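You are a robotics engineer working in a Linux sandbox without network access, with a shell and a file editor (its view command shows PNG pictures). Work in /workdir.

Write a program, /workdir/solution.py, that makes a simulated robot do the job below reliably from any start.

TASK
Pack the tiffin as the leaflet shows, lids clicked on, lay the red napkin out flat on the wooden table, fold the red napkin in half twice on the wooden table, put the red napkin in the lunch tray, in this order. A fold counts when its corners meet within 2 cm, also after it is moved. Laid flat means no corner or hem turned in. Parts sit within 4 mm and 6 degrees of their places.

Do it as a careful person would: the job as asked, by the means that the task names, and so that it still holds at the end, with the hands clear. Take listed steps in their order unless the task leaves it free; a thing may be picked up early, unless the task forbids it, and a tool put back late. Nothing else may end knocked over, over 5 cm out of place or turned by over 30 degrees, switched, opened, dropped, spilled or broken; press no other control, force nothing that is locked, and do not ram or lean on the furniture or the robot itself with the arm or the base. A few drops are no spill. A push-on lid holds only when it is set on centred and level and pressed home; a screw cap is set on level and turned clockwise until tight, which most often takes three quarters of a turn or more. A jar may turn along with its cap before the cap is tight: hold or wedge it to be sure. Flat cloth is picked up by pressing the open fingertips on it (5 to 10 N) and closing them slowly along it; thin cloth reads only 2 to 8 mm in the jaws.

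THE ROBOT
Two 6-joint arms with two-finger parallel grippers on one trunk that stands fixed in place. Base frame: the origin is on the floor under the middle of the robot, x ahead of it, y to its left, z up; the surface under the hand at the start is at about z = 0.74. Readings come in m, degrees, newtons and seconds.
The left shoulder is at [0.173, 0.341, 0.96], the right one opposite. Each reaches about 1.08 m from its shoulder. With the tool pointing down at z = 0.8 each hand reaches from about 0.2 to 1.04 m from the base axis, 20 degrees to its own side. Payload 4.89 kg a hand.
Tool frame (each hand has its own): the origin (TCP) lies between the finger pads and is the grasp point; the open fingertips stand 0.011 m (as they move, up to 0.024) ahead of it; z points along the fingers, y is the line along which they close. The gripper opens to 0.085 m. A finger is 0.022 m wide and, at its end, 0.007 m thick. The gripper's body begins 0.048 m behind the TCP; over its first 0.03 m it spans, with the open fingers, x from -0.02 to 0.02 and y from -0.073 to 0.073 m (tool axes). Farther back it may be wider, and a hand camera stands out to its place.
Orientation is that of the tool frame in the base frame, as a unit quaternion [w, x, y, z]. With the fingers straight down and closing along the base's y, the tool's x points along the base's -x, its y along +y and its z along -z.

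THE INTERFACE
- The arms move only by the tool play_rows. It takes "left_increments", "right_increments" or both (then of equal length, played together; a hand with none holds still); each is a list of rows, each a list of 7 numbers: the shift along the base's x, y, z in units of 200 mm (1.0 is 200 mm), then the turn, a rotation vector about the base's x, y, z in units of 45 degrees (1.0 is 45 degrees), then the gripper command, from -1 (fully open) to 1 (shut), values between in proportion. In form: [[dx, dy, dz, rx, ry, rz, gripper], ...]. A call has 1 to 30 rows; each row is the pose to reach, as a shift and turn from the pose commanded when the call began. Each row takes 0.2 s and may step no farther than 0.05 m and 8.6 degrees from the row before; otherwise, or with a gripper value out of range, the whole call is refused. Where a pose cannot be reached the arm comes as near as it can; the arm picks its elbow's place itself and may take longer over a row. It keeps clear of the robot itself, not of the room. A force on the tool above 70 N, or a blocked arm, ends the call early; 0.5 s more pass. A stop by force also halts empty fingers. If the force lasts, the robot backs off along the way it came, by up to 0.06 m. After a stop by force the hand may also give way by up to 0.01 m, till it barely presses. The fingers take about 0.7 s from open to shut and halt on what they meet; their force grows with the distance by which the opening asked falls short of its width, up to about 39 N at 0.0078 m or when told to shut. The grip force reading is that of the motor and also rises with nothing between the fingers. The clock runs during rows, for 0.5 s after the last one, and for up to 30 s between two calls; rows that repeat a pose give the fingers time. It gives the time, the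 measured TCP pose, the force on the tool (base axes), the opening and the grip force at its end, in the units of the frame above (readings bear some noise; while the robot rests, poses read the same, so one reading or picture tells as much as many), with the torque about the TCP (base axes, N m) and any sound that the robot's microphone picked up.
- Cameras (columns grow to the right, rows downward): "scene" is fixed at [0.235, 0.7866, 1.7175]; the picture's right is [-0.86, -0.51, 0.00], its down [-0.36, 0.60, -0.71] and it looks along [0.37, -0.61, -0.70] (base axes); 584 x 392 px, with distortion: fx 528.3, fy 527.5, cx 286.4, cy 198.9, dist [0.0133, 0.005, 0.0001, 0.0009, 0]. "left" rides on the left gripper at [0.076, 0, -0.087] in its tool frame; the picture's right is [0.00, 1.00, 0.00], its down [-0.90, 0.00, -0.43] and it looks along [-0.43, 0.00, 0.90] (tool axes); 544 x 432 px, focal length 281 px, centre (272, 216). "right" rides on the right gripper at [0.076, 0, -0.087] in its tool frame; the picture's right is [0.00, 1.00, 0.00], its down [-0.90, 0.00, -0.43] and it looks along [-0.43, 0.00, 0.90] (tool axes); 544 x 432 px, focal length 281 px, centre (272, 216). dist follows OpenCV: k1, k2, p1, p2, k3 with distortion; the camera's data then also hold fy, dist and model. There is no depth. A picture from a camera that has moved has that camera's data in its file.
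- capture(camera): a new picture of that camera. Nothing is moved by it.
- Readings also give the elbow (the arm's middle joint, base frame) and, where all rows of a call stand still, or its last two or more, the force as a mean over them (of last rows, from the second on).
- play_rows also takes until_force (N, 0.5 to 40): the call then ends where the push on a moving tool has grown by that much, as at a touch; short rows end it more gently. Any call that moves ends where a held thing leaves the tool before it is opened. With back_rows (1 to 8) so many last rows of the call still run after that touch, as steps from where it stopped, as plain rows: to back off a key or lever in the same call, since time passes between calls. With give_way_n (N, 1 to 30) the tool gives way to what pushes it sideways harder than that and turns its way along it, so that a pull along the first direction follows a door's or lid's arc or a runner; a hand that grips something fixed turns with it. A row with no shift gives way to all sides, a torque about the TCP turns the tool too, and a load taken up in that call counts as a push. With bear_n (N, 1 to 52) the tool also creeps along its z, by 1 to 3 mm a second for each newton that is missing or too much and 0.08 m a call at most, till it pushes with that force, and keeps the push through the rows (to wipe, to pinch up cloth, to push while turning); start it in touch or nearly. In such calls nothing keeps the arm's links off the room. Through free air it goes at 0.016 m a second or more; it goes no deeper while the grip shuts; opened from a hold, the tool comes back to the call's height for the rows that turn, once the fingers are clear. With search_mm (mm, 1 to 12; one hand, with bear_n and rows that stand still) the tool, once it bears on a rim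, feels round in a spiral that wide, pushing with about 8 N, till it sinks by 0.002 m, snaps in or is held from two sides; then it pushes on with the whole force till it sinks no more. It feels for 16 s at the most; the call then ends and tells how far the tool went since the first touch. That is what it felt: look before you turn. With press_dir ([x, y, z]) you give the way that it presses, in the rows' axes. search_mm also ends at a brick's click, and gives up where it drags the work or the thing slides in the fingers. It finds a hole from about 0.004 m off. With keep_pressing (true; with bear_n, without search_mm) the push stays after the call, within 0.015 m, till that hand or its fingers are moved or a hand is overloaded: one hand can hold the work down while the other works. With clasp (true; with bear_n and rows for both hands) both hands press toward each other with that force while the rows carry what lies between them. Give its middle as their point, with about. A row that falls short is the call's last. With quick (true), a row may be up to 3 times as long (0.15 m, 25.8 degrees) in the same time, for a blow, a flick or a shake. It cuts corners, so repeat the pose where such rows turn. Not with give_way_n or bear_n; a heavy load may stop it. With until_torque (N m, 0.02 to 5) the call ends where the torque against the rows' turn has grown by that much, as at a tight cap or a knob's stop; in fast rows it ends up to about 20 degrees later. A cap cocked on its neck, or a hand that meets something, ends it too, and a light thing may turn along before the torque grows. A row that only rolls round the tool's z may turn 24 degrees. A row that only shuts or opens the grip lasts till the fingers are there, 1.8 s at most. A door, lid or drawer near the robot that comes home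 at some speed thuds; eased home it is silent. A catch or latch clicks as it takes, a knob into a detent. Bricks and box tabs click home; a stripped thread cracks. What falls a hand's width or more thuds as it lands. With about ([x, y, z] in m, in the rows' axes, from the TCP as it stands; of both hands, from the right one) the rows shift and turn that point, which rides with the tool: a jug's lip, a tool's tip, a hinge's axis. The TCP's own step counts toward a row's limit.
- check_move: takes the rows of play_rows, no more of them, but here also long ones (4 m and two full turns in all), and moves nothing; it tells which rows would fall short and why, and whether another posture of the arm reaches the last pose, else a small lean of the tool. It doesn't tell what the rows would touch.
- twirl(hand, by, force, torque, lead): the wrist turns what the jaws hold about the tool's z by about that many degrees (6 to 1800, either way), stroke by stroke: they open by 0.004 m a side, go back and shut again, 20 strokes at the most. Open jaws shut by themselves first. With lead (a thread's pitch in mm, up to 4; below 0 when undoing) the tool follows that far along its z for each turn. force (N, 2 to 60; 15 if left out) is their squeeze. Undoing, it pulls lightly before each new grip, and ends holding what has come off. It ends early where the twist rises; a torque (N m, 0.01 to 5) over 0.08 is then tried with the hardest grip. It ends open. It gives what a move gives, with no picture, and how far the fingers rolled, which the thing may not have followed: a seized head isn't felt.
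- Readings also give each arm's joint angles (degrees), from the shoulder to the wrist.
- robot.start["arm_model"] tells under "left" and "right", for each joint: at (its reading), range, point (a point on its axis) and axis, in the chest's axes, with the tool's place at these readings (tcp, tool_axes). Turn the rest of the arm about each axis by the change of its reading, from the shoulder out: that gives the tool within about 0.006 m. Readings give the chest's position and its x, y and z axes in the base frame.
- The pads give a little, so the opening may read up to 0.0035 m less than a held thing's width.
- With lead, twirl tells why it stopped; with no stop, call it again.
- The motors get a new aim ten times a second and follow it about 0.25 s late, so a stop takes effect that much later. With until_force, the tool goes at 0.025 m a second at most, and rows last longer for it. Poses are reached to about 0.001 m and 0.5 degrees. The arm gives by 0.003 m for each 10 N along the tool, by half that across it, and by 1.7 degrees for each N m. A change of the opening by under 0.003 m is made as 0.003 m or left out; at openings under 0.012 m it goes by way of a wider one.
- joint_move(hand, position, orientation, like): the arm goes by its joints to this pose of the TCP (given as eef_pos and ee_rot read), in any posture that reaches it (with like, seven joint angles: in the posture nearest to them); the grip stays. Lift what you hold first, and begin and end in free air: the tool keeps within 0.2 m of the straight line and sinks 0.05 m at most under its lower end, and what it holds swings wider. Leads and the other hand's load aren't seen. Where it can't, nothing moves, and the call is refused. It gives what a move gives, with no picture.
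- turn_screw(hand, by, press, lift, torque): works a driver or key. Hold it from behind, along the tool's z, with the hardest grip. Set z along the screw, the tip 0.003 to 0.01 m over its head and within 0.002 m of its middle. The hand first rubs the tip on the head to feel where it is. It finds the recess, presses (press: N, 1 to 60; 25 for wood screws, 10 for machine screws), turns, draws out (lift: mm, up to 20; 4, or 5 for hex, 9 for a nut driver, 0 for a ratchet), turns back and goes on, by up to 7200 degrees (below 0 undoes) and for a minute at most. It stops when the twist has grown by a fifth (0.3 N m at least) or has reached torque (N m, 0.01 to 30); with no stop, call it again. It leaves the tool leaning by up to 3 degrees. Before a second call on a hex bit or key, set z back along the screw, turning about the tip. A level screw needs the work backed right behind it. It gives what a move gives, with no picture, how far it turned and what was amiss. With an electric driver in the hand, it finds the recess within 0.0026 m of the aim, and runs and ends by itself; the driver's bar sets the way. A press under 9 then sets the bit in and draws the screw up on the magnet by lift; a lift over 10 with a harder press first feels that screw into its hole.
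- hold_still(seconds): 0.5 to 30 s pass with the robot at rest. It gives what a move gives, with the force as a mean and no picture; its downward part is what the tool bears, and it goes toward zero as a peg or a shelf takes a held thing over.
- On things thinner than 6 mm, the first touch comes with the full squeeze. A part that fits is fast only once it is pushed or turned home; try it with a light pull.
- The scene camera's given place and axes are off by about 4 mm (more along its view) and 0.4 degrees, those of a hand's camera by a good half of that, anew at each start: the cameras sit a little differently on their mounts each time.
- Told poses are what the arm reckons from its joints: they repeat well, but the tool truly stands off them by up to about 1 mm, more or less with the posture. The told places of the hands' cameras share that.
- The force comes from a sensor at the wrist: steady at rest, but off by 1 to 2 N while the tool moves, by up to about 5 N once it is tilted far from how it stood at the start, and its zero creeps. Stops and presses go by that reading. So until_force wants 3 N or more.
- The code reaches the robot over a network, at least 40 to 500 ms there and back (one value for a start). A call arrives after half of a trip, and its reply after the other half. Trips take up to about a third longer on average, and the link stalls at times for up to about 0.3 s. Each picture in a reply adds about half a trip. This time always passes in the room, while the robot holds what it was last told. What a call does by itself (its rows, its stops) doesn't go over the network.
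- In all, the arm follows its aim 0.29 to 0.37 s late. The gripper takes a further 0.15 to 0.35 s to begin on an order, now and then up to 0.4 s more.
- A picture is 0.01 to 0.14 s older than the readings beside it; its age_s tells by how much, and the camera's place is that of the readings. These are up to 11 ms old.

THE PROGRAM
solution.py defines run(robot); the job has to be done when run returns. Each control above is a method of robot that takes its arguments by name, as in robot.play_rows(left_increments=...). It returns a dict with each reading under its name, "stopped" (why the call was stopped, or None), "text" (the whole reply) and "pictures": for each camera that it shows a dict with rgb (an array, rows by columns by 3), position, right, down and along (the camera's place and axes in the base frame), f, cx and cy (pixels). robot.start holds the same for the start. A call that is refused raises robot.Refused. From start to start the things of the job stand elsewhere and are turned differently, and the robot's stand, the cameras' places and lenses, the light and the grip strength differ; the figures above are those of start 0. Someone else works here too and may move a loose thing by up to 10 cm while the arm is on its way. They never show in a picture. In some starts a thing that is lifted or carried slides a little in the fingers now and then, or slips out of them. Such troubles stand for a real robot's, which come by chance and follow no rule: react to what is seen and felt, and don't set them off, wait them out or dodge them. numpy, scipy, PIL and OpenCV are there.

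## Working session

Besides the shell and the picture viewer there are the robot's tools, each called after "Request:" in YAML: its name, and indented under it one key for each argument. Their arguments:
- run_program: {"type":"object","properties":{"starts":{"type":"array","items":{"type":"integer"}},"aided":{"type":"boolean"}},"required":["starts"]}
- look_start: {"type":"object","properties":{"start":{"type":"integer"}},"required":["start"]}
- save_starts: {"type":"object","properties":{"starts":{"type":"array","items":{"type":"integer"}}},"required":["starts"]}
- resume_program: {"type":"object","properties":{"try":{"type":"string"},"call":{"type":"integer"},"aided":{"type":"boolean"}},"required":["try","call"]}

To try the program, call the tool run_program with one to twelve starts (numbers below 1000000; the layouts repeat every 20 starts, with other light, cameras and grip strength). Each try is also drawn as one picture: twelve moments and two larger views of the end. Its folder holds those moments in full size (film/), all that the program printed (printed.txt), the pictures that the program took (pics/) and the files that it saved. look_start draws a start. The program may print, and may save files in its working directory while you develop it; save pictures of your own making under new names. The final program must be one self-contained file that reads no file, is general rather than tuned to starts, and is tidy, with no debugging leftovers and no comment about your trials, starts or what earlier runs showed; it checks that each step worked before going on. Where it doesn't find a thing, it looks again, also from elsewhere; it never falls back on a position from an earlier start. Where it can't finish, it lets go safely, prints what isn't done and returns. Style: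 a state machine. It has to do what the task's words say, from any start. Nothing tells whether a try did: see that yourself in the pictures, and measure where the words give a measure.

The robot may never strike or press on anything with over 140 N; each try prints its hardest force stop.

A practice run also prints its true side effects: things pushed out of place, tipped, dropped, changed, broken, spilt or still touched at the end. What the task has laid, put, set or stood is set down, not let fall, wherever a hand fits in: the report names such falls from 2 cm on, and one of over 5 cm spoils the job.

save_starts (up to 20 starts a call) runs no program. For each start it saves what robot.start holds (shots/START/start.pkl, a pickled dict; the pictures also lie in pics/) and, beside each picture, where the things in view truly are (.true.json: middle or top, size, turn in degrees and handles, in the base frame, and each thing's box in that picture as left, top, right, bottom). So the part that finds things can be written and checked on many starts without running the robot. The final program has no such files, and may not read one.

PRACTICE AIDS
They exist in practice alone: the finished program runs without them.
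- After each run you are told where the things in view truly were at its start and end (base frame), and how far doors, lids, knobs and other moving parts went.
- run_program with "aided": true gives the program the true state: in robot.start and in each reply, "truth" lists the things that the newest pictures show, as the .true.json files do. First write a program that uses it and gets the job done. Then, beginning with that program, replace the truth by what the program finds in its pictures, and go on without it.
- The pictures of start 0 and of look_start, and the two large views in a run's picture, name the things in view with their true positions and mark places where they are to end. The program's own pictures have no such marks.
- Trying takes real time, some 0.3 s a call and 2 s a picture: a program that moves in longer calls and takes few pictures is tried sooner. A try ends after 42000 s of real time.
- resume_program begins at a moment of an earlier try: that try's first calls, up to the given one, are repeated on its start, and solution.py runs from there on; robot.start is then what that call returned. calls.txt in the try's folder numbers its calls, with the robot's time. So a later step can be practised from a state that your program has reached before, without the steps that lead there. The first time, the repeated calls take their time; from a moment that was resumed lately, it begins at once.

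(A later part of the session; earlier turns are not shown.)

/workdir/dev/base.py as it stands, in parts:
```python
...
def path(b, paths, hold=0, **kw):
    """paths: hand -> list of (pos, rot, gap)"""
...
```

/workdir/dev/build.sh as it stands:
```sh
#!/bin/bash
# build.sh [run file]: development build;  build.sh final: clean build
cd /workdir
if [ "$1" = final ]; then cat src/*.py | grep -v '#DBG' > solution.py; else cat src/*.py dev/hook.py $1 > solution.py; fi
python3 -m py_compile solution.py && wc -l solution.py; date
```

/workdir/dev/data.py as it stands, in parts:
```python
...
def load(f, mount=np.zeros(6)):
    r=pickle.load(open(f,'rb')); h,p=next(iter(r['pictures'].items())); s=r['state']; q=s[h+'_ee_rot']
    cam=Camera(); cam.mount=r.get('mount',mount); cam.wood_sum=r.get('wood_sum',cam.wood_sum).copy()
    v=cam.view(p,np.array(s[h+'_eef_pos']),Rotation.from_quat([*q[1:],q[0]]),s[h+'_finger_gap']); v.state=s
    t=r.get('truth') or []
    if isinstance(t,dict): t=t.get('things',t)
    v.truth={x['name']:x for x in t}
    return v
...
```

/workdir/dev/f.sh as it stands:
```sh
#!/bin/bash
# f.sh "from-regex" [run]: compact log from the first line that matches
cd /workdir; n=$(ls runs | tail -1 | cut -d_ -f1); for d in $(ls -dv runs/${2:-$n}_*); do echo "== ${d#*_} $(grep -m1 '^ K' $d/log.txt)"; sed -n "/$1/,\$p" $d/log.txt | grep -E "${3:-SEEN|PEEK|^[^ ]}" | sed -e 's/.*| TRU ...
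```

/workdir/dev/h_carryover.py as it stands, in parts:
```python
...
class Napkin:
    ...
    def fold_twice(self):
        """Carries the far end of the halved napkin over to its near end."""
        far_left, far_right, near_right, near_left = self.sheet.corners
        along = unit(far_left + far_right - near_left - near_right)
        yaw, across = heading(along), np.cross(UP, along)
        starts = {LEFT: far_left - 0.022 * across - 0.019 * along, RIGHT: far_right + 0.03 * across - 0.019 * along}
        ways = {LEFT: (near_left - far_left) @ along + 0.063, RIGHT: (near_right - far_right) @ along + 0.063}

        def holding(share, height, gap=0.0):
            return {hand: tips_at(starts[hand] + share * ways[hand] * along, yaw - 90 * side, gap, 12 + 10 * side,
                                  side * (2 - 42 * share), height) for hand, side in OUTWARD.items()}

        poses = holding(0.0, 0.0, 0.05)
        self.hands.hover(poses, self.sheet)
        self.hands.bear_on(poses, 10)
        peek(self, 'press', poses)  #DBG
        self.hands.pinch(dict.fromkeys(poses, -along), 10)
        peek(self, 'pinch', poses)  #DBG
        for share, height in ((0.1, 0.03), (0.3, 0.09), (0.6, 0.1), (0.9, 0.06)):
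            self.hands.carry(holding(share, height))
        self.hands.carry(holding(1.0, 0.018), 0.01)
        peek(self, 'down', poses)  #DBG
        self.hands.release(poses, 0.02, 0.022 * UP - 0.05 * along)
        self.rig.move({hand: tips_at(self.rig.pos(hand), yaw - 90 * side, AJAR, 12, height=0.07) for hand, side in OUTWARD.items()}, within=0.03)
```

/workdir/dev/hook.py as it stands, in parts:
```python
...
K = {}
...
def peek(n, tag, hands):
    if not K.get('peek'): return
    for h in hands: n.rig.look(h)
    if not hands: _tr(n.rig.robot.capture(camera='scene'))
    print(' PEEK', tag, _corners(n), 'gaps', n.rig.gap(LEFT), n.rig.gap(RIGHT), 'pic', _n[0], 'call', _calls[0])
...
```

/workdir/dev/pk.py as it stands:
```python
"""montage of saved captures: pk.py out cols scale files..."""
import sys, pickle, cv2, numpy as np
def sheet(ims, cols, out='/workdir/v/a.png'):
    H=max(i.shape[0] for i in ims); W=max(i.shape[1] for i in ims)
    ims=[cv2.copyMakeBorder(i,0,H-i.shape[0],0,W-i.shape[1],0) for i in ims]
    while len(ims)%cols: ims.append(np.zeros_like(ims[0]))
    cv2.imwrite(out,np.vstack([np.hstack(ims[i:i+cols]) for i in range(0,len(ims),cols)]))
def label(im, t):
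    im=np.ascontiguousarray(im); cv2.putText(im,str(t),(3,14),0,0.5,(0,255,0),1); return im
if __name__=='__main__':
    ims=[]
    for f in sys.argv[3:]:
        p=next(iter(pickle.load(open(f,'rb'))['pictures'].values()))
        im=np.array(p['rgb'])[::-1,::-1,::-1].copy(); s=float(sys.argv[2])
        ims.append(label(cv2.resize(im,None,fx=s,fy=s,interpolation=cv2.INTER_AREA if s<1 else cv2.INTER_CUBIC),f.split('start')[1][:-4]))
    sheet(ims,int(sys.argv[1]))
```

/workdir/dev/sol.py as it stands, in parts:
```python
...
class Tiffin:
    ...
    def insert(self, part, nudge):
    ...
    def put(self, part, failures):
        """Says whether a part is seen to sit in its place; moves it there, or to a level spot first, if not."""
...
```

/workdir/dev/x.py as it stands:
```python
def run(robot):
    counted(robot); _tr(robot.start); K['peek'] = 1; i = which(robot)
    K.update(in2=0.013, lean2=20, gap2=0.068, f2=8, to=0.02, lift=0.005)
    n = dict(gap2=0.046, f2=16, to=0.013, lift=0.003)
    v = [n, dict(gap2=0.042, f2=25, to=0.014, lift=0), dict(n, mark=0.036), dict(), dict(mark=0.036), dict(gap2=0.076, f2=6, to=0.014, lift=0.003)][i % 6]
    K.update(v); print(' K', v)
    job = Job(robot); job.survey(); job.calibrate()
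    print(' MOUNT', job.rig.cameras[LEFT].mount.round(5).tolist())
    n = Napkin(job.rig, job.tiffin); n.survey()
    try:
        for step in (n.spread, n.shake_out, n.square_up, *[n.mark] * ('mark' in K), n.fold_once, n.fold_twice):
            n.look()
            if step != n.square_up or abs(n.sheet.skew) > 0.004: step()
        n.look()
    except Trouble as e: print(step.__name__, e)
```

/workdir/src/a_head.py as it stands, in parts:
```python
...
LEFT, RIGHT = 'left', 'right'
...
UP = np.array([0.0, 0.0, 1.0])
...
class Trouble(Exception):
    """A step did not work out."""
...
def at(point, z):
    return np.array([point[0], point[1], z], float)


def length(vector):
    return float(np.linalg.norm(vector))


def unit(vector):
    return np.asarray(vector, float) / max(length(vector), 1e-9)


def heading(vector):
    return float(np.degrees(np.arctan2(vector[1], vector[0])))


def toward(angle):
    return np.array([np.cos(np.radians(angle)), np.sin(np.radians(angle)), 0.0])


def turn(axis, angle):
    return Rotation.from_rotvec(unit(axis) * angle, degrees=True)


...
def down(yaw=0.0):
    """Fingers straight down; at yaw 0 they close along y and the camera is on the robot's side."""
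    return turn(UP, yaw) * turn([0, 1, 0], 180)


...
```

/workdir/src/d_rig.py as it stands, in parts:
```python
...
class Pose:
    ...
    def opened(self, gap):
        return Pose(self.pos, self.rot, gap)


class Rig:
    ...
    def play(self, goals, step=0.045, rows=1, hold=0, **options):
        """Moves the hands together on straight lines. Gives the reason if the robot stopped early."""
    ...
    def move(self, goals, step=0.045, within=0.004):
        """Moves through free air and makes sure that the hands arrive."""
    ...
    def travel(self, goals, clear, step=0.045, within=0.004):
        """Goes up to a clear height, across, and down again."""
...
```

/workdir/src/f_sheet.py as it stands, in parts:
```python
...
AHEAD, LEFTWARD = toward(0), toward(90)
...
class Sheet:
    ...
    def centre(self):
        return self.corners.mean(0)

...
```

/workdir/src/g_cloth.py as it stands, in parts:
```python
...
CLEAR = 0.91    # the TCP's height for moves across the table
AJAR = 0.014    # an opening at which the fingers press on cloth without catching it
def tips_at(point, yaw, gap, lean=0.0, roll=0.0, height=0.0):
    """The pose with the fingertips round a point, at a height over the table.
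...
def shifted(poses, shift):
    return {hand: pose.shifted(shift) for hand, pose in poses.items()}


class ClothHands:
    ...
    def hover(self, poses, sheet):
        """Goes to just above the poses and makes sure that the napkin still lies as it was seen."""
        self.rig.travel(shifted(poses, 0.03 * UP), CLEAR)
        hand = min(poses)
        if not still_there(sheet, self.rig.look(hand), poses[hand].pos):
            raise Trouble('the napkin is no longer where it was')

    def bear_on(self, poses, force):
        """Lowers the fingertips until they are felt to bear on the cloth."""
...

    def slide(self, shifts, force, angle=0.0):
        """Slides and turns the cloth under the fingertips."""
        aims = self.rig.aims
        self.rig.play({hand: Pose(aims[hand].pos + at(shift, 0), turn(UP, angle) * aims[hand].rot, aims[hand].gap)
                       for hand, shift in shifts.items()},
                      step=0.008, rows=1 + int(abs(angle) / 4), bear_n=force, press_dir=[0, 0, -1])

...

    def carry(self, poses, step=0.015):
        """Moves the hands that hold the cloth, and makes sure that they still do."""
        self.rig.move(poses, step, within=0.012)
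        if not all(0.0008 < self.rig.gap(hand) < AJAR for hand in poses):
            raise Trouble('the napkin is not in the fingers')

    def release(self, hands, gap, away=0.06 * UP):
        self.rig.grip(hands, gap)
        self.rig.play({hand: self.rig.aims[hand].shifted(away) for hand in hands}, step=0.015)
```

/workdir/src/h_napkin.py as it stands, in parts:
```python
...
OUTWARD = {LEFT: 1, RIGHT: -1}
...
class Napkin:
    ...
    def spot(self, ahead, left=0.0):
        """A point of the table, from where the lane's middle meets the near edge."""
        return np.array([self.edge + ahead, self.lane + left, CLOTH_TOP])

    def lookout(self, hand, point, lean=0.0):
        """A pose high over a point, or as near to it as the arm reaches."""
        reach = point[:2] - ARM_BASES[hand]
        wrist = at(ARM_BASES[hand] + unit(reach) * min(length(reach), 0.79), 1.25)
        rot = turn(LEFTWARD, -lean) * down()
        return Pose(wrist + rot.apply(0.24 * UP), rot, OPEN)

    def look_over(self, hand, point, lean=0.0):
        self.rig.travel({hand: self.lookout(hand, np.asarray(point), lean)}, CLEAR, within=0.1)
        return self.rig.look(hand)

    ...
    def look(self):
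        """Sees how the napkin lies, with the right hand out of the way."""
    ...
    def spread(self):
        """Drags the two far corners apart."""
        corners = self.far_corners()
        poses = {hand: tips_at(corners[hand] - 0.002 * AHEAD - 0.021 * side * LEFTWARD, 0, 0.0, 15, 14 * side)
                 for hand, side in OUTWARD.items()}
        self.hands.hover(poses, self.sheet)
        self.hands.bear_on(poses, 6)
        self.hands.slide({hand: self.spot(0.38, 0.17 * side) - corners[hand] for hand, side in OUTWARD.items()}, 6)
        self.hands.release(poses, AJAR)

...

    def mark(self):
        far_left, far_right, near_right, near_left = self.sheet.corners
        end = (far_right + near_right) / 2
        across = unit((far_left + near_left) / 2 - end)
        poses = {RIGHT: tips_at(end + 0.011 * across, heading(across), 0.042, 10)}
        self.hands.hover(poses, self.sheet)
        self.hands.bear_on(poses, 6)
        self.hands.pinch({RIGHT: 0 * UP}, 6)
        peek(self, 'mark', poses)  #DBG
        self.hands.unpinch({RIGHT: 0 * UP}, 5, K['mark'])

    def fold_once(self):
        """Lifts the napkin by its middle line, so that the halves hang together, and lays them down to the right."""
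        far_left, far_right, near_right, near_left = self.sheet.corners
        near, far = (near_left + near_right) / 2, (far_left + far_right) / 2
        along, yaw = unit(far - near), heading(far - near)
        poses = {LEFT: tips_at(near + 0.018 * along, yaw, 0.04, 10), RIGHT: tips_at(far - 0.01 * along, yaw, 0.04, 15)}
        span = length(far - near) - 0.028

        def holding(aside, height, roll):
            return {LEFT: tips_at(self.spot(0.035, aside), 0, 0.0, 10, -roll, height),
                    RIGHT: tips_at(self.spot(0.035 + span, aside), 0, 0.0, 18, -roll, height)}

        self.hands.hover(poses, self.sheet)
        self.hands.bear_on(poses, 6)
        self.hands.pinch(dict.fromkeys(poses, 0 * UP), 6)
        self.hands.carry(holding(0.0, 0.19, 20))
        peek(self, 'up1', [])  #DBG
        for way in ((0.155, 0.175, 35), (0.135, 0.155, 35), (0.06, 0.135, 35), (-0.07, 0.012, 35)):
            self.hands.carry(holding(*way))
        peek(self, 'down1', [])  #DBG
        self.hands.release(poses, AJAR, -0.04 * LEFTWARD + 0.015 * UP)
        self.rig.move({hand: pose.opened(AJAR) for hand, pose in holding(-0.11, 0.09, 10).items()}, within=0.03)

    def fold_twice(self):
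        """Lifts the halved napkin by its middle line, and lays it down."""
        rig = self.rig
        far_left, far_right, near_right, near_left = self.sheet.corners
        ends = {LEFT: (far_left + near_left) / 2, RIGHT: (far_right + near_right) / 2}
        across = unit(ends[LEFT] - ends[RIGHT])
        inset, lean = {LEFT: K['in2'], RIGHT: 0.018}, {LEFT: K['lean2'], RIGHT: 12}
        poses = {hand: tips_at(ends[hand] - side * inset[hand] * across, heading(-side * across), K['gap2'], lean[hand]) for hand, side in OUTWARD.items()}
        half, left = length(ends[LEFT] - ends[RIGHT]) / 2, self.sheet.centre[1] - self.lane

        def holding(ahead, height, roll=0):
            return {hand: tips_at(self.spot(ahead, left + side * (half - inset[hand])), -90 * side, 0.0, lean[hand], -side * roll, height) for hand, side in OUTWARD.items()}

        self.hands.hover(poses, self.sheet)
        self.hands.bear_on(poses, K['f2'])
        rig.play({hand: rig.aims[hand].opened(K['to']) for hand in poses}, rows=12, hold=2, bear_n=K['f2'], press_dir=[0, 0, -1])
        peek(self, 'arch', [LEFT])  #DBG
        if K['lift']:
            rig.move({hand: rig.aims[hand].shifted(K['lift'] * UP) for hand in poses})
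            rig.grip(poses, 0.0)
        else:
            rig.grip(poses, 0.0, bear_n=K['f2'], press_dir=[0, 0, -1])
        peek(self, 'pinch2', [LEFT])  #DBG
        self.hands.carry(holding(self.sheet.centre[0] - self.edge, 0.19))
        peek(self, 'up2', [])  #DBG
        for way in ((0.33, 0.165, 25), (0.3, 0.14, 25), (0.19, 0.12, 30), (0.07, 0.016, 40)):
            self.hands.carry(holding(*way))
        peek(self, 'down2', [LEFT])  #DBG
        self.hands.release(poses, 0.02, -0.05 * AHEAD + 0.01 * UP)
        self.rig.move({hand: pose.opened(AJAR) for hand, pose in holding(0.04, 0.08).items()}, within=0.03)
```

```bash
cd /workdir && dev/f.sh "PEEK pulled" 049 "SEEN|PEEK (up2|arch)|^[^ ]"
```

```text
== start0  K {'gap2': 0.046, 'f2': 16, 'to': 0.013, 'lift': 0.003}
 SEEN 374,177,1 381,-177,1 24,-184,1 19,171,9 top 9 DIAG 1 p27 c81
 SEEN 368,94,2 367,93,1 10,83,1 12,87,10 top 15 PAIRS 2 10 p30 c104
 arch 355,91,2 354,91,1 26,83,1 30,86,10 top 19 PAIRS 1 10 0.0131 0.0131 p32 c111
 up2 195,86,20 194,84,18 191,83,19 175,86,27 top 202 SPREAD 21 0.0029 0.0032 p33 c116
 SEEN 236,89,3 236,88,2 234,87,1 221,93,1 top 23 SPREAD 16 p36 c129
== start1  K {'gap2': 0.042, 'f2': 25, 'to': 0.014, 'lift': 0}
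 SEEN 375,179,1 382,-175,1 26,-184,1 19,169,8 top 8 DIAG 3 p27 c80
 SEEN 370,94,1 367,89,1 10,81,1 14,88,9 top 16 PAIRS 6 11 p30 c102
 arch 361,91,1 359,86,1 27,86,1 32,91,9 top 18 PAIRS 5 11 0.0145 0.0145 p32 c109
 up2 206,90,28 204,85,27 200,85,27 175,88,34 top 208 SPREAD 32 0.0024 0.0027 p33 c114
 SEEN 234,92,2 235,88,2 234,86,1 220,93,1 top 30 SPREAD 16 p36 c127
== start2  K {'gap2': 0.046, 'f2': 16, 'to': 0.013, 'lift': 0.003, 'mark': 0.036}
 SEEN 375,174,1 383,-181,1 25,-189,1 20,164,9 top 9 DIAG 3 p27 c81
 SEEN 376,171,1 378,-180,1 32,-190,1 19,159,9 top 9 DIAG 5 p31 c97
 SEEN 370,89,2 367,88,1 9,78,1 14,87,10 top 18 PAIRS 3 14 p34 c119
 arch 356,88,2 353,87,1 26,82,1 33,88,11 top 20 PAIRS 3 14 0.0124 0.0132 p36 c126
 up2 200,88,23 199,83,22 196,84,22 178,88,31 top 204 SPREAD 23 0.0024 0.0024 p37 c131
 SEEN 235,90,3 237,86,2 234,85,1 220,92,1 top 27 SPREAD 18 p40 c144
== start3  K {}
 SEEN 376,171,1 381,-182,1 24,-184,1 22,170,9 top 9 DIAG -3 p27 c81
 SEEN 370,93,2 377,83,1 20,91,1 16,88,10 top 17 PAIRS 12 10 p30 c103
 arch 345,96,2 357,86,1 44,90,1 41,86,10 top 26 PAIRS 16 10 0.0191 0.0199 p32 c110
 up2 208,84,40 208,55,10 195,87,39 180,83,44 top 215 SPREAD 52 0.0023 0.0043 p33 c117
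 SEEN 218,86,2 247,57,1 215,87,2 209,86,1 top 22 SPREAD 48 p36 c130
== start4  K {'mark': 0.036}
 SEEN 377,171,1 386,-181,1 29,-187,1 22,168,7 top 7 DIAG -5 p27 c80
 SEEN 377,167,1 379,-183,1 35,-186,1 21,163,7 top 10 DIAG -6 p31 c96
 SEEN 366,94,1 365,92,1 6,81,1 10,89,7 top 16 PAIRS 2 11 p34 c118
 arch 343,95,1 341,93,1 33,84,1 38,90,8 top 32 PAIRS 3 10 0.018 0.019 p36 c126
 up2 197,91,39 196,89,38 190,82,38 178,89,45 top 218 SPREAD 20 0.0027 0.0027 p37 c133
 SEEN 222,90,4 224,91,2 216,88,1 206,95,1 top 26 SPREAD 18 p40 c146
== start5  K {'gap2': 0.076, 'f2': 6, 'to': 0.014, 'lift': 0.003}
 SEEN 374,175,1 383,-179,1 25,-185,1 20,169,7 top 7 DIAG -2 p30 c86
 SEEN 371,94,2 371,93,1 12,88,1 14,89,8 top 12 PAIRS 1 7 p33 c109
 arch 330,100,2 330,100,1 45,86,1 48,88,8 top 33 PAIRS 1 8 0.0136 0.0125 p35 c116
 up2 205,102,62 196,105,61 190,91,45 178,92,51 top 222 SPREAD 31 0.0104 0.0045 p36 c121
 SEEN 198,111,1 197,110,1 215,92,2 207,94,1 top 26 SPREAD 26 p39 c134
== start6  K {'gap2': 0.046, 'f2': 16, 'to': 0.013, 'lift': 0.003}
 SEEN 377,172,1 381,-179,1 24,-185,1 22,169,9 top 9 DIAG 2 p27 c80
 SEEN 371,93,2 370,93,1 12,89,1 15,89,9 top 12 PAIRS 1 9 p30 c102
 arch 364,96,2 363,96,1 18,88,1 21,89,10 top 12 PAIRS 1 10 0.0397 0.0403 p32 c109
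 up2 202,76,28 242,18,1 154,8,1 181,88,31 top 207 SPREAD 98 0.0019 0.0093 p33 c114
 SEEN 230,81,2 261,22,26 222,4,1 224,98,1 top 27 SPREAD 94 p36 c127
== start7  K {'gap2': 0.042, 'f2': 25, 'to': 0.014, 'lift': 0}
 SEEN 377,171,1 381,-181,1 26,-176,17 21,169,9 top 17 DIAG -8 p28 c82
 SEEN 369,93,2 368,92,1 10,81,1 13,87,10 top 15 PAIRS 2 11 p31 c104
 arch 357,90,1 356,89,1 30,84,1 33,89,10 top 19 PAIRS 1 11 0.0135 0.0144 p33 c111
 up2 203,86,26 202,85,24 196,83,23 175,88,32 top 207 SPREAD 29 0.0048 0.0033 p34 c116
 SEEN 236,86,3 236,86,2 236,83,1 225,91,1 top 23 SPREAD 14 p37 c129
== start8  K {'gap2': 0.046, 'f2': 16, 'to': 0.013, 'lift': 0.003, 'mark': 0.036}
 SEEN 377,171,1 382,-180,1 24,-183,1 24,170,11 top 11 DIAG -1 p27 c80
 SEEN 378,168,1 377,-181,1 32,-184,1 23,165,10 top 11 DIAG -2 p31 c96
 SEEN 365,93,1 362,94,1 4,79,1 10,88,11 top 17 PAIRS 3 15 p34 c118
 arch 348,96,1 346,97,1 21,81,1 28,88,11 top 21 PAIRS 2 14 0.0128 0.0128 p36 c125
 up2 194,89,22 193,86,19 190,86,20 159,89,30 top 203 SPREAD 36 0.0024 0.0024 p37 c130
 SEEN 233,92,3 236,90,2 235,88,1 220,97,1 top 31 SPREAD 17 p40 c143
== start9  K {}
 SEEN 377,176,1 380,-177,1 24,-181,1 22,174,7 top 7 DIAG 1 p27 c82
 SEEN 368,92,1 366,89,1 8,79,1 12,85,7 top 16 PAIRS 4 9 p30 c105
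 arch 345,91,1 343,89,1 32,79,1 38,84,8 top 31 PAIRS 3 10 0.0201 0.0205 p32 c112
 up2 200,85,43 197,81,42 194,84,41 168,86,50 top 221 SPREAD 33 0.0036 0.0026 p33 c117
 SEEN 221,85,5 221,83,2 219,86,1 207,93,1 top 29 SPREAD 17 p36 c130
== start11  K {'gap2': 0.076, 'f2': 6, 'to': 0.014, 'lift': 0.003}
 SEEN 373,183,1 391,-170,1 38,-190,1 18,164,8 top 8 DIAG 1 p26 c78
 SEEN 368,93,1 365,92,1 8,78,1 13,88,8 top 15 PAIRS 3 13 p29 c100
 arch 337,93,2 333,92,1 39,80,1 45,86,9 top 33 PAIRS 4 12 0.0124 0.014 p31 c107
 up2 198,85,42 194,86,44 189,75,40 174,75,48 top 222 SPREAD 27 0.0039 0.0028 p32 c112
 SEEN 221,88,4 220,85,2 220,78,1 207,82,1 top 22 SPREAD 16 p35 c125
== start16  K {'mark': 0.036}
 SEEN 378,172,1 385,-181,1 28,-188,1 23,166,8 top 8 DIAG 1 p27 c83
 SEEN 380,167,1 377,-182,1 33,-187,1 23,161,7 top 11 DIAG 3 p31 c100
 SEEN 372,94,1 370,94,1 11,92,1 15,92,8 top 15 PAIRS 2 8 p34 c123
 arch 349,95,1 346,96,1 34,91,1 40,92,9 top 30 PAIRS 3 10 0.0196 0.0191 p36 c130
 up2 203,96,43 202,89,38 191,73,26 181,95,53 top 219 SPREAD 36 0.0023 0.0023 p37 c137
 SEEN 221,97,1 217,97,1 231,81,1 199,103,1 top 22 SPREAD 39 p40 c150
```

```bash
cd /workdir && grep -B8 "PEEK arch" runs/049_start6/log.txt | cut -c1-220; python3 - <<'E'
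import sys; sys.path.insert(0,'/workdir/dev')
import pickle, cv2, numpy as np
from pk import *
ims=[]
for s,n in ((0,34),(1,34),(7,35)):
    for k in (0,1,2):
        p=next(iter(pickle.load(open(f'/workdir/runs/049_start{s}/cap_{n+k:03d}.pkl','rb'))['pictures'].values()))
        im=np.array(p['rgb'])[:,:,::-1]
        im=im[120:340,150:430] if k==0 else im[::-1,::-1][40+k*40:260+k*40,140:420]
        ims.append(label(cv2.resize(im,None,fx=1.8,fy=1.8,interpolation=cv2.INTER_CUBIC),f'{s} {n+k}'))
sheet(ims,3)
E
```

```text
  likeness 0.97 [ 0.  -2.4]
      t=164.9 l p=[0.6435, 0.0283, 0.7711] e=[ 0.3 -0.8 -0.1] F=[-0.3, -0.3, 1.2] g=0.0459/0.0    
      t=164.9 r p=[0.6445, -0.1285, 0.7703] e=[ 0.3  0.3 -0.3] F=[-0.8, 0.4, -0.1] g=0.0465/0.1    
      t=167.5 l p=[0.6448, 0.0285, 0.7645] e=[ 1.6 -0.6 -6.7] F=[-0.2, -0.3, 16.0] g=0.0477/3.4 {'bear_n': 16}   
      t=167.5 r p=[0.6455, -0.1286, 0.7634] e=[ 1.3  0.2 -7.2] F=[-1.3, -1.5, 15.6] g=0.048/4.4 {'bear_n': 16}   
      t=168.8 l p=[0.6452, 0.029, 0.7657] e=[0.4 0.5 1.2] F=[-0.2, 0.0, 2.7] g=0.0397/0.2 {'bear_n': 16}   row 2 (right hand): the held thing left the tool; the commanded pose is no 
      t=168.8 r p=[0.6462, -0.1284, 0.7654] e=[0.7 0.2 2. ] F=[-0.4, 0.0, 0.3] g=0.0403/0.0 {'bear_n': 16}   row 2 (right hand): the held thing left the tool; the commanded pose is no 
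  pic 32 left
 PEEK arch 364,96,2 363,96,1 18,88,1 21,89,10 top 12 open 0.49 PAIRS 1 10 gaps 0.0397 0.0403 pic 32 call 109
```

View /workdir/v/a.png

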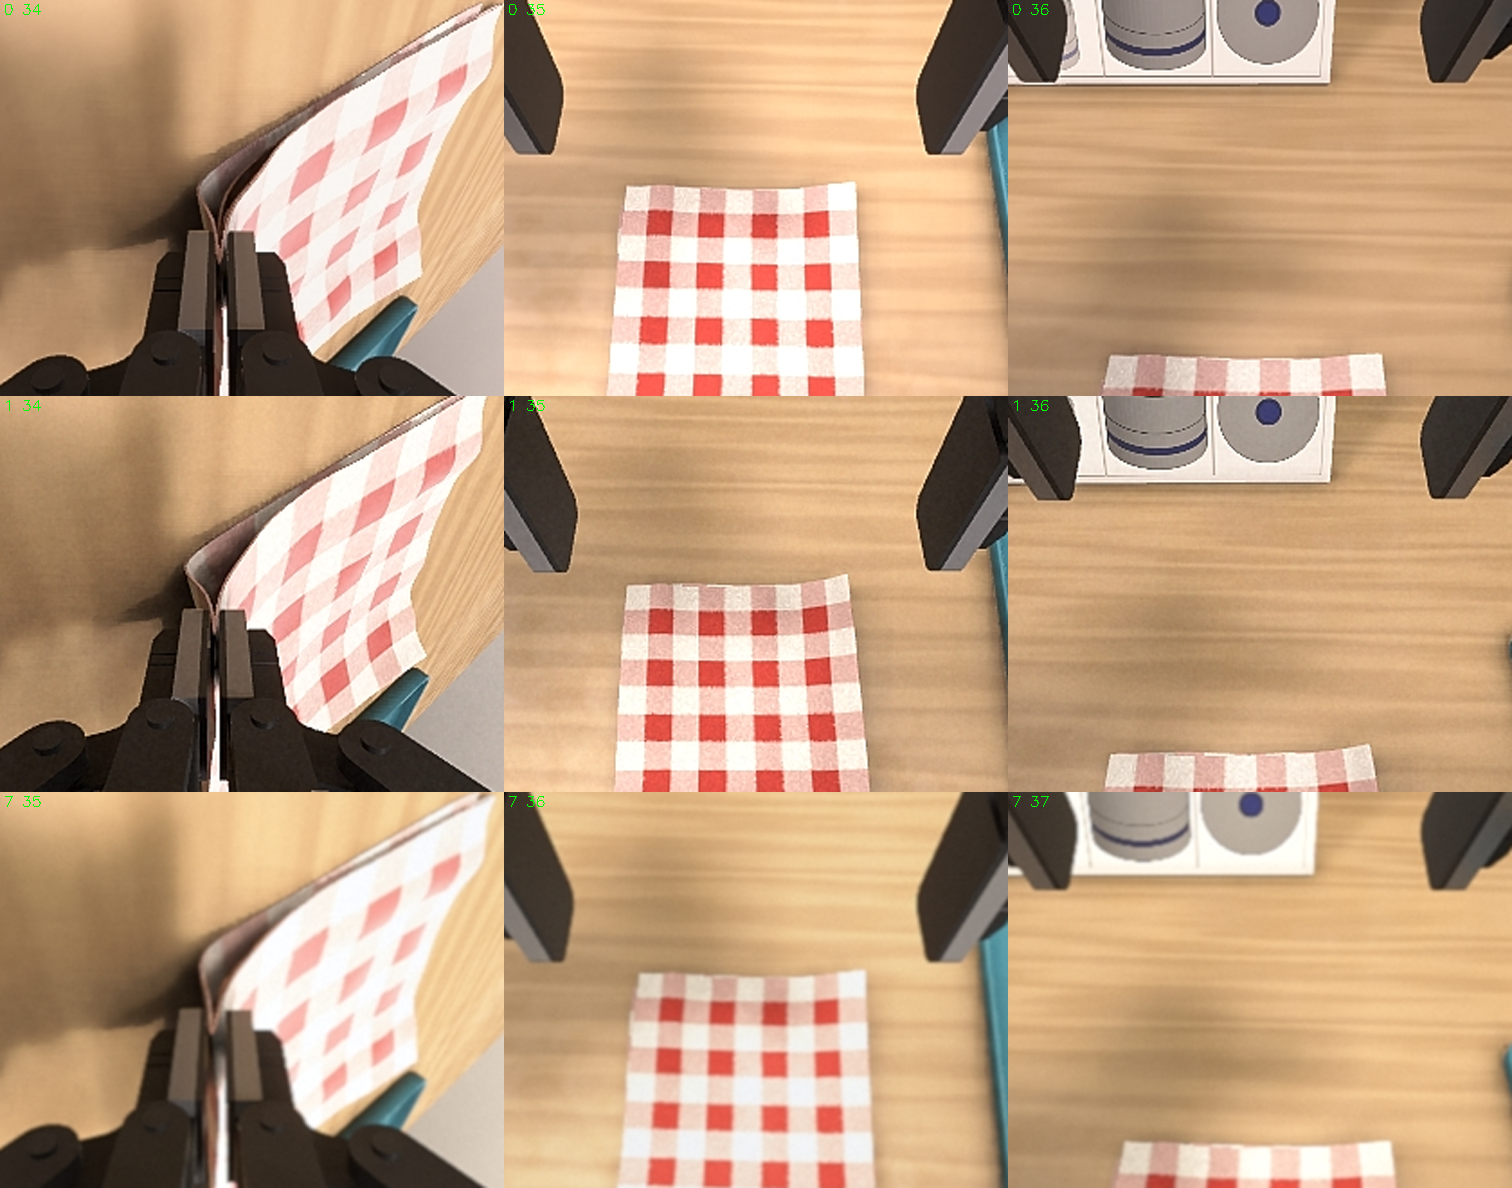

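```bash
cd /workdir && python3 - <<'E'
s=open('src/g_cloth.py').read()
a=s.index("    def slide("); b=s.index("    def carry(")
s=s[:a]+'''    def rub(self, goals, force, **pace):
        """Moves the hands or their fingers while they keep bearing on the cloth."""
        for _ in range(4):
            if not self.rig.play(goals, bear_n=force, press_dir=[0, 0, -1], **pace):
                return
        raise Trouble('the fingertips cannot move along the table')

    def slide(self, shifts, force, angle=0.0):
        """Slides and turns the cloth under the fingertips."""
        aims = self.rig.aims
        self.rub({hand: Pose(aims[hand].pos + at(shift, 0), turn(UP, angle) * aims[hand].rot, aims[hand].gap)
                  for hand, shift in shifts.items()}, force, step=0.008, rows=1 + int(abs(angle) / 4))

    def pinch(self, inward, force):
        """Closes the fingers along the cloth. Each hand goes its inward way meanwhile, so that one finger stays put."""
        aims = self.rig.aims
        for gap, rows in ((AJAR, 11), (0.0, 1)):
            self.rub({hand: aims[hand].shifted(way * (aims[hand].gap - max(gap, 0.005)) / 2).opened(gap)
                      for hand, way in inward.items()}, force, rows=rows, hold=2)

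    def unpinch(self, inward, force, gap):
        """Opens the fingers along the cloth, which draws the pinched pleat flat."""
        aims = self.rig.aims
        for gap, rows in ((AJAR, 1), (gap, 7)):
            self.rub({hand: aims[hand].shifted(way * (aims[hand].gap - gap) / 2).opened(gap)
                      for hand, way in inward.items()}, force, rows=rows, hold=2)
        self.rig.play({hand: aims[hand].shifted(0.06 * UP) for hand in inward}, step=0.015)

'''+s[b:]
open('src/g_cloth.py','w').write(s)

s=open('src/h_napkin.py').read()
s=s.replace("yaw, 0.04, 10), RIGHT: tips_at(far - 0.01 * along, yaw, 0.04, 15)}","yaw, 0.042, 10), RIGHT: tips_at(far - 0.01 * along, yaw, 0.042, 15)}")
s=s.replace('''        self.hands.bear_on(poses, 6)
        self.hands.pinch(dict.fromkeys(poses, 0 * UP), 6)''','''        self.hands.bear_on(poses, 10)
        self.hands.pinch(dict.fromkeys(poses, 0 * UP), 10)''')
a=s.index('    def mark'); b=s.index('    def fold_once'); s=s[:a]+s[b:]
i=s.index('    def fold_twice')
s=s[:i]+'''    def fold_twice(self):
        """Lifts the halved napkin by its middle line, and lays it down."""
        far_left, far_right, near_right, near_left = self.sheet.corners
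        ends = {LEFT: (far_left + near_left) / 2, RIGHT: (far_right + near_right) / 2}
        across = unit(ends[LEFT] - ends[RIGHT])
        inset, lean = {LEFT: K['in2'], RIGHT: 0.018}, {LEFT: 20, RIGHT: 12}
        poses = {hand: tips_at(ends[hand] - side * inset[hand] * across + K.get('off', 0) * AHEAD, heading(-side * across), K['gap2'], lean[hand]) for hand, side in OUTWARD.items()}
        half, left = length(ends[LEFT] - ends[RIGHT]) / 2, self.sheet.centre[1] - self.lane

        def holding(ahead, height, roll=0):
            return {hand: tips_at(self.spot(ahead, left + side * (half - inset[hand])), -90 * side, 0.0, lean[hand], side * roll, height) for hand, side in OUTWARD.items()}

        self.hands.hover(poses, self.sheet)
        self.hands.bear_on(poses, K['f2'])
        self.hands.pinch(dict.fromkeys(poses, 0 * UP), K['f2'])
        peek(self, 'pinch2', [LEFT])  #DBG
        self.hands.carry(holding(self.sheet.centre[0] - self.edge, 0.19))
        peek(self, 'up2', [])  #DBG
        for way in ((-0.03, 0.19, 10), (-0.03, 0.11, 15), (0.07, 0.08, 25), (0.2, K['h2'], 32)):
            self.hands.carry(holding(*way))
        peek(self, 'down2', [LEFT])  #DBG
        self.hands.release(poses, 0.02, 0.03 * AHEAD + 0.012 * UP)
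        self.rig.move({hand: pose.opened(AJAR) for hand, pose in holding(0.25, 0.08).items()}, within=0.03)

    # -- putting it in the tray

    def tray_yaw(self):
        return (heading(self.tray[1] - self.tray[0]) + 45) % 90 - 45

    def turn_to_tray(self):
        """Slides the folded napkin round, so that its last crease faces the tray."""
        far_left, far_right = self.sheet.corners[:2]
        angle = self.tray_yaw() - heading(far_left - far_right)
        poses = {RIGHT: tips_at(self.sheet.centre, 45, 0.08)}
        self.rig.travel({LEFT: self.lookout(LEFT, self.spot(0.1, 0.35))}, CLEAR, within=0.1)
        self.hands.hover(poses, self.sheet)
        self.hands.bear_on(poses, 6)
        self.hands.slide({RIGHT: self.tray.mean(0) + 0.29 * toward(self.tray_yaw() + 90) - self.sheet.centre}, 6)
        self.hands.slide({RIGHT: 0 * UP}, 6, angle)
        self.hands.release(poses, 0.08)

    def put_in_tray(self):
        """Draws the folded napkin by its last crease over the tray's rim."""
        far_right, near_right = self.sheet.corners[1:3]
        spine, yaw = (far_right + near_right) / 2, heading(far_right - near_right)
        inward = toward(yaw + 90)
        cross = K['cross']
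        poses = {RIGHT: tips_at(spine + K['in3'] * inward, yaw + cross, K['gap3'], K['lean3'], 0 if cross else K.get('roll3', 0))}
        self.rig.travel({LEFT: self.lookout(LEFT, self.spot(0.1, 0.35))}, CLEAR, within=0.1)
        self.hands.hover(poses, self.sheet)
        self.hands.bear_on(poses, K['f3'])
        self.hands.pinch({RIGHT: 0 * UP if cross else inward}, K['f3'])
        peek(self, 'pinch3', [RIGHT])  #DBG
        start = spine + 0.02 * inward
        end = self.tray.mean(0) - (0.078 if cross else 0.062) * toward(self.tray_yaw() + 90)

        def holding(share, height):
            return {RIGHT: tips_at(start + share * (end - start), self.tray_yaw() + cross, 0.0, K['lean3'], 0, height)}

        for way in ((0.03, 0.035), (0.5, 0.035), (0.88, 0.035), (1.0, 0.012)):
            self.hands.carry(holding(*way), 0.01)
            peek(self, 'way3', [RIGHT])  #DBG
        if cross:
            self.hands.bear_on(holding(1.0, 0.006), 8)
            self.hands.unpinch({RIGHT: 0 * UP}, 8, K['gap3'])
        else:
            self.hands.release(poses, 0.035)
        self.look_over(RIGHT, self.tray.mean(0))
        peek(self, 'end', [])  #DBG


'''
open('src/h_napkin.py','w').write(s)
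s=open('dev/x.py').read()
a=s.index("    K.update(in2"); b=s.index("    K.update(v)")
s=s[:a]+'''    K.update(in2=0.013, gap2=0.043, f2=22, h2=0.012)
    v = [dict(cross=0, in3=0.018, gap3=0.05, lean3=0, f3=20), dict(cross=90, in3=0.015, gap3=0.044, lean3=20, f3=22), dict(cross=0, in3=0.016, gap3=0.046, lean3=15, f3=28), dict(cross=90, in3=0.015, gap3=0.044, lean3=10, f3=12)][i % 4]
    v.update([{}, dict(off=0.004), dict(off=-0.004), dict(in2=0.010), dict(in2=0.017), {}][i % 6])
'''+s[b:]
s=s.replace("*[n.mark] * ('mark' in K), n.fold_once, n.fold_twice","n.fold_once, n.fold_twice, n.turn_to_tray, n.put_in_tray").replace("        n.look()\n    except","    except")
open('dev/x.py','w').write(s)
E
cat dev/x.py; dev/build.sh dev/x.py
```

```text
def run(robot):
    counted(robot); _tr(robot.start); K['peek'] = 1; i = which(robot)
    K.update(in2=0.013, gap2=0.043, f2=22, h2=0.012)
    v = [dict(cross=0, in3=0.018, gap3=0.05, lean3=0, f3=20), dict(cross=90, in3=0.015, gap3=0.044, lean3=20, f3=22), dict(cross=0, in3=0.016, gap3=0.046, lean3=15, f3=28), dict(cross=90, in3=0.015, gap3=0.044, lean3=10, f3=12)][i % 4]
    v.update([{}, dict(off=0.004), dict(off=-0.004), dict(in2=0.010), dict(in2=0.017), {}][i % 6])
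    K.update(v); print(' K', v)
    job = Job(robot); job.survey(); job.calibrate()
    print(' MOUNT', job.rig.cameras[LEFT].mount.round(5).tolist())
    n = Napkin(job.rig, job.tiffin); n.survey()
    try:
        for step in (n.spread, n.shake_out, n.square_up, n.fold_once, n.fold_twice, n.turn_to_tray, n.put_in_tray):
            n.look()
            if step != n.square_up or abs(n.sheet.skew) > 0.004: step()
    except Trouble as e: print(step.__name__, e)
1502 solution.py
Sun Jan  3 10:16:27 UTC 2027
```

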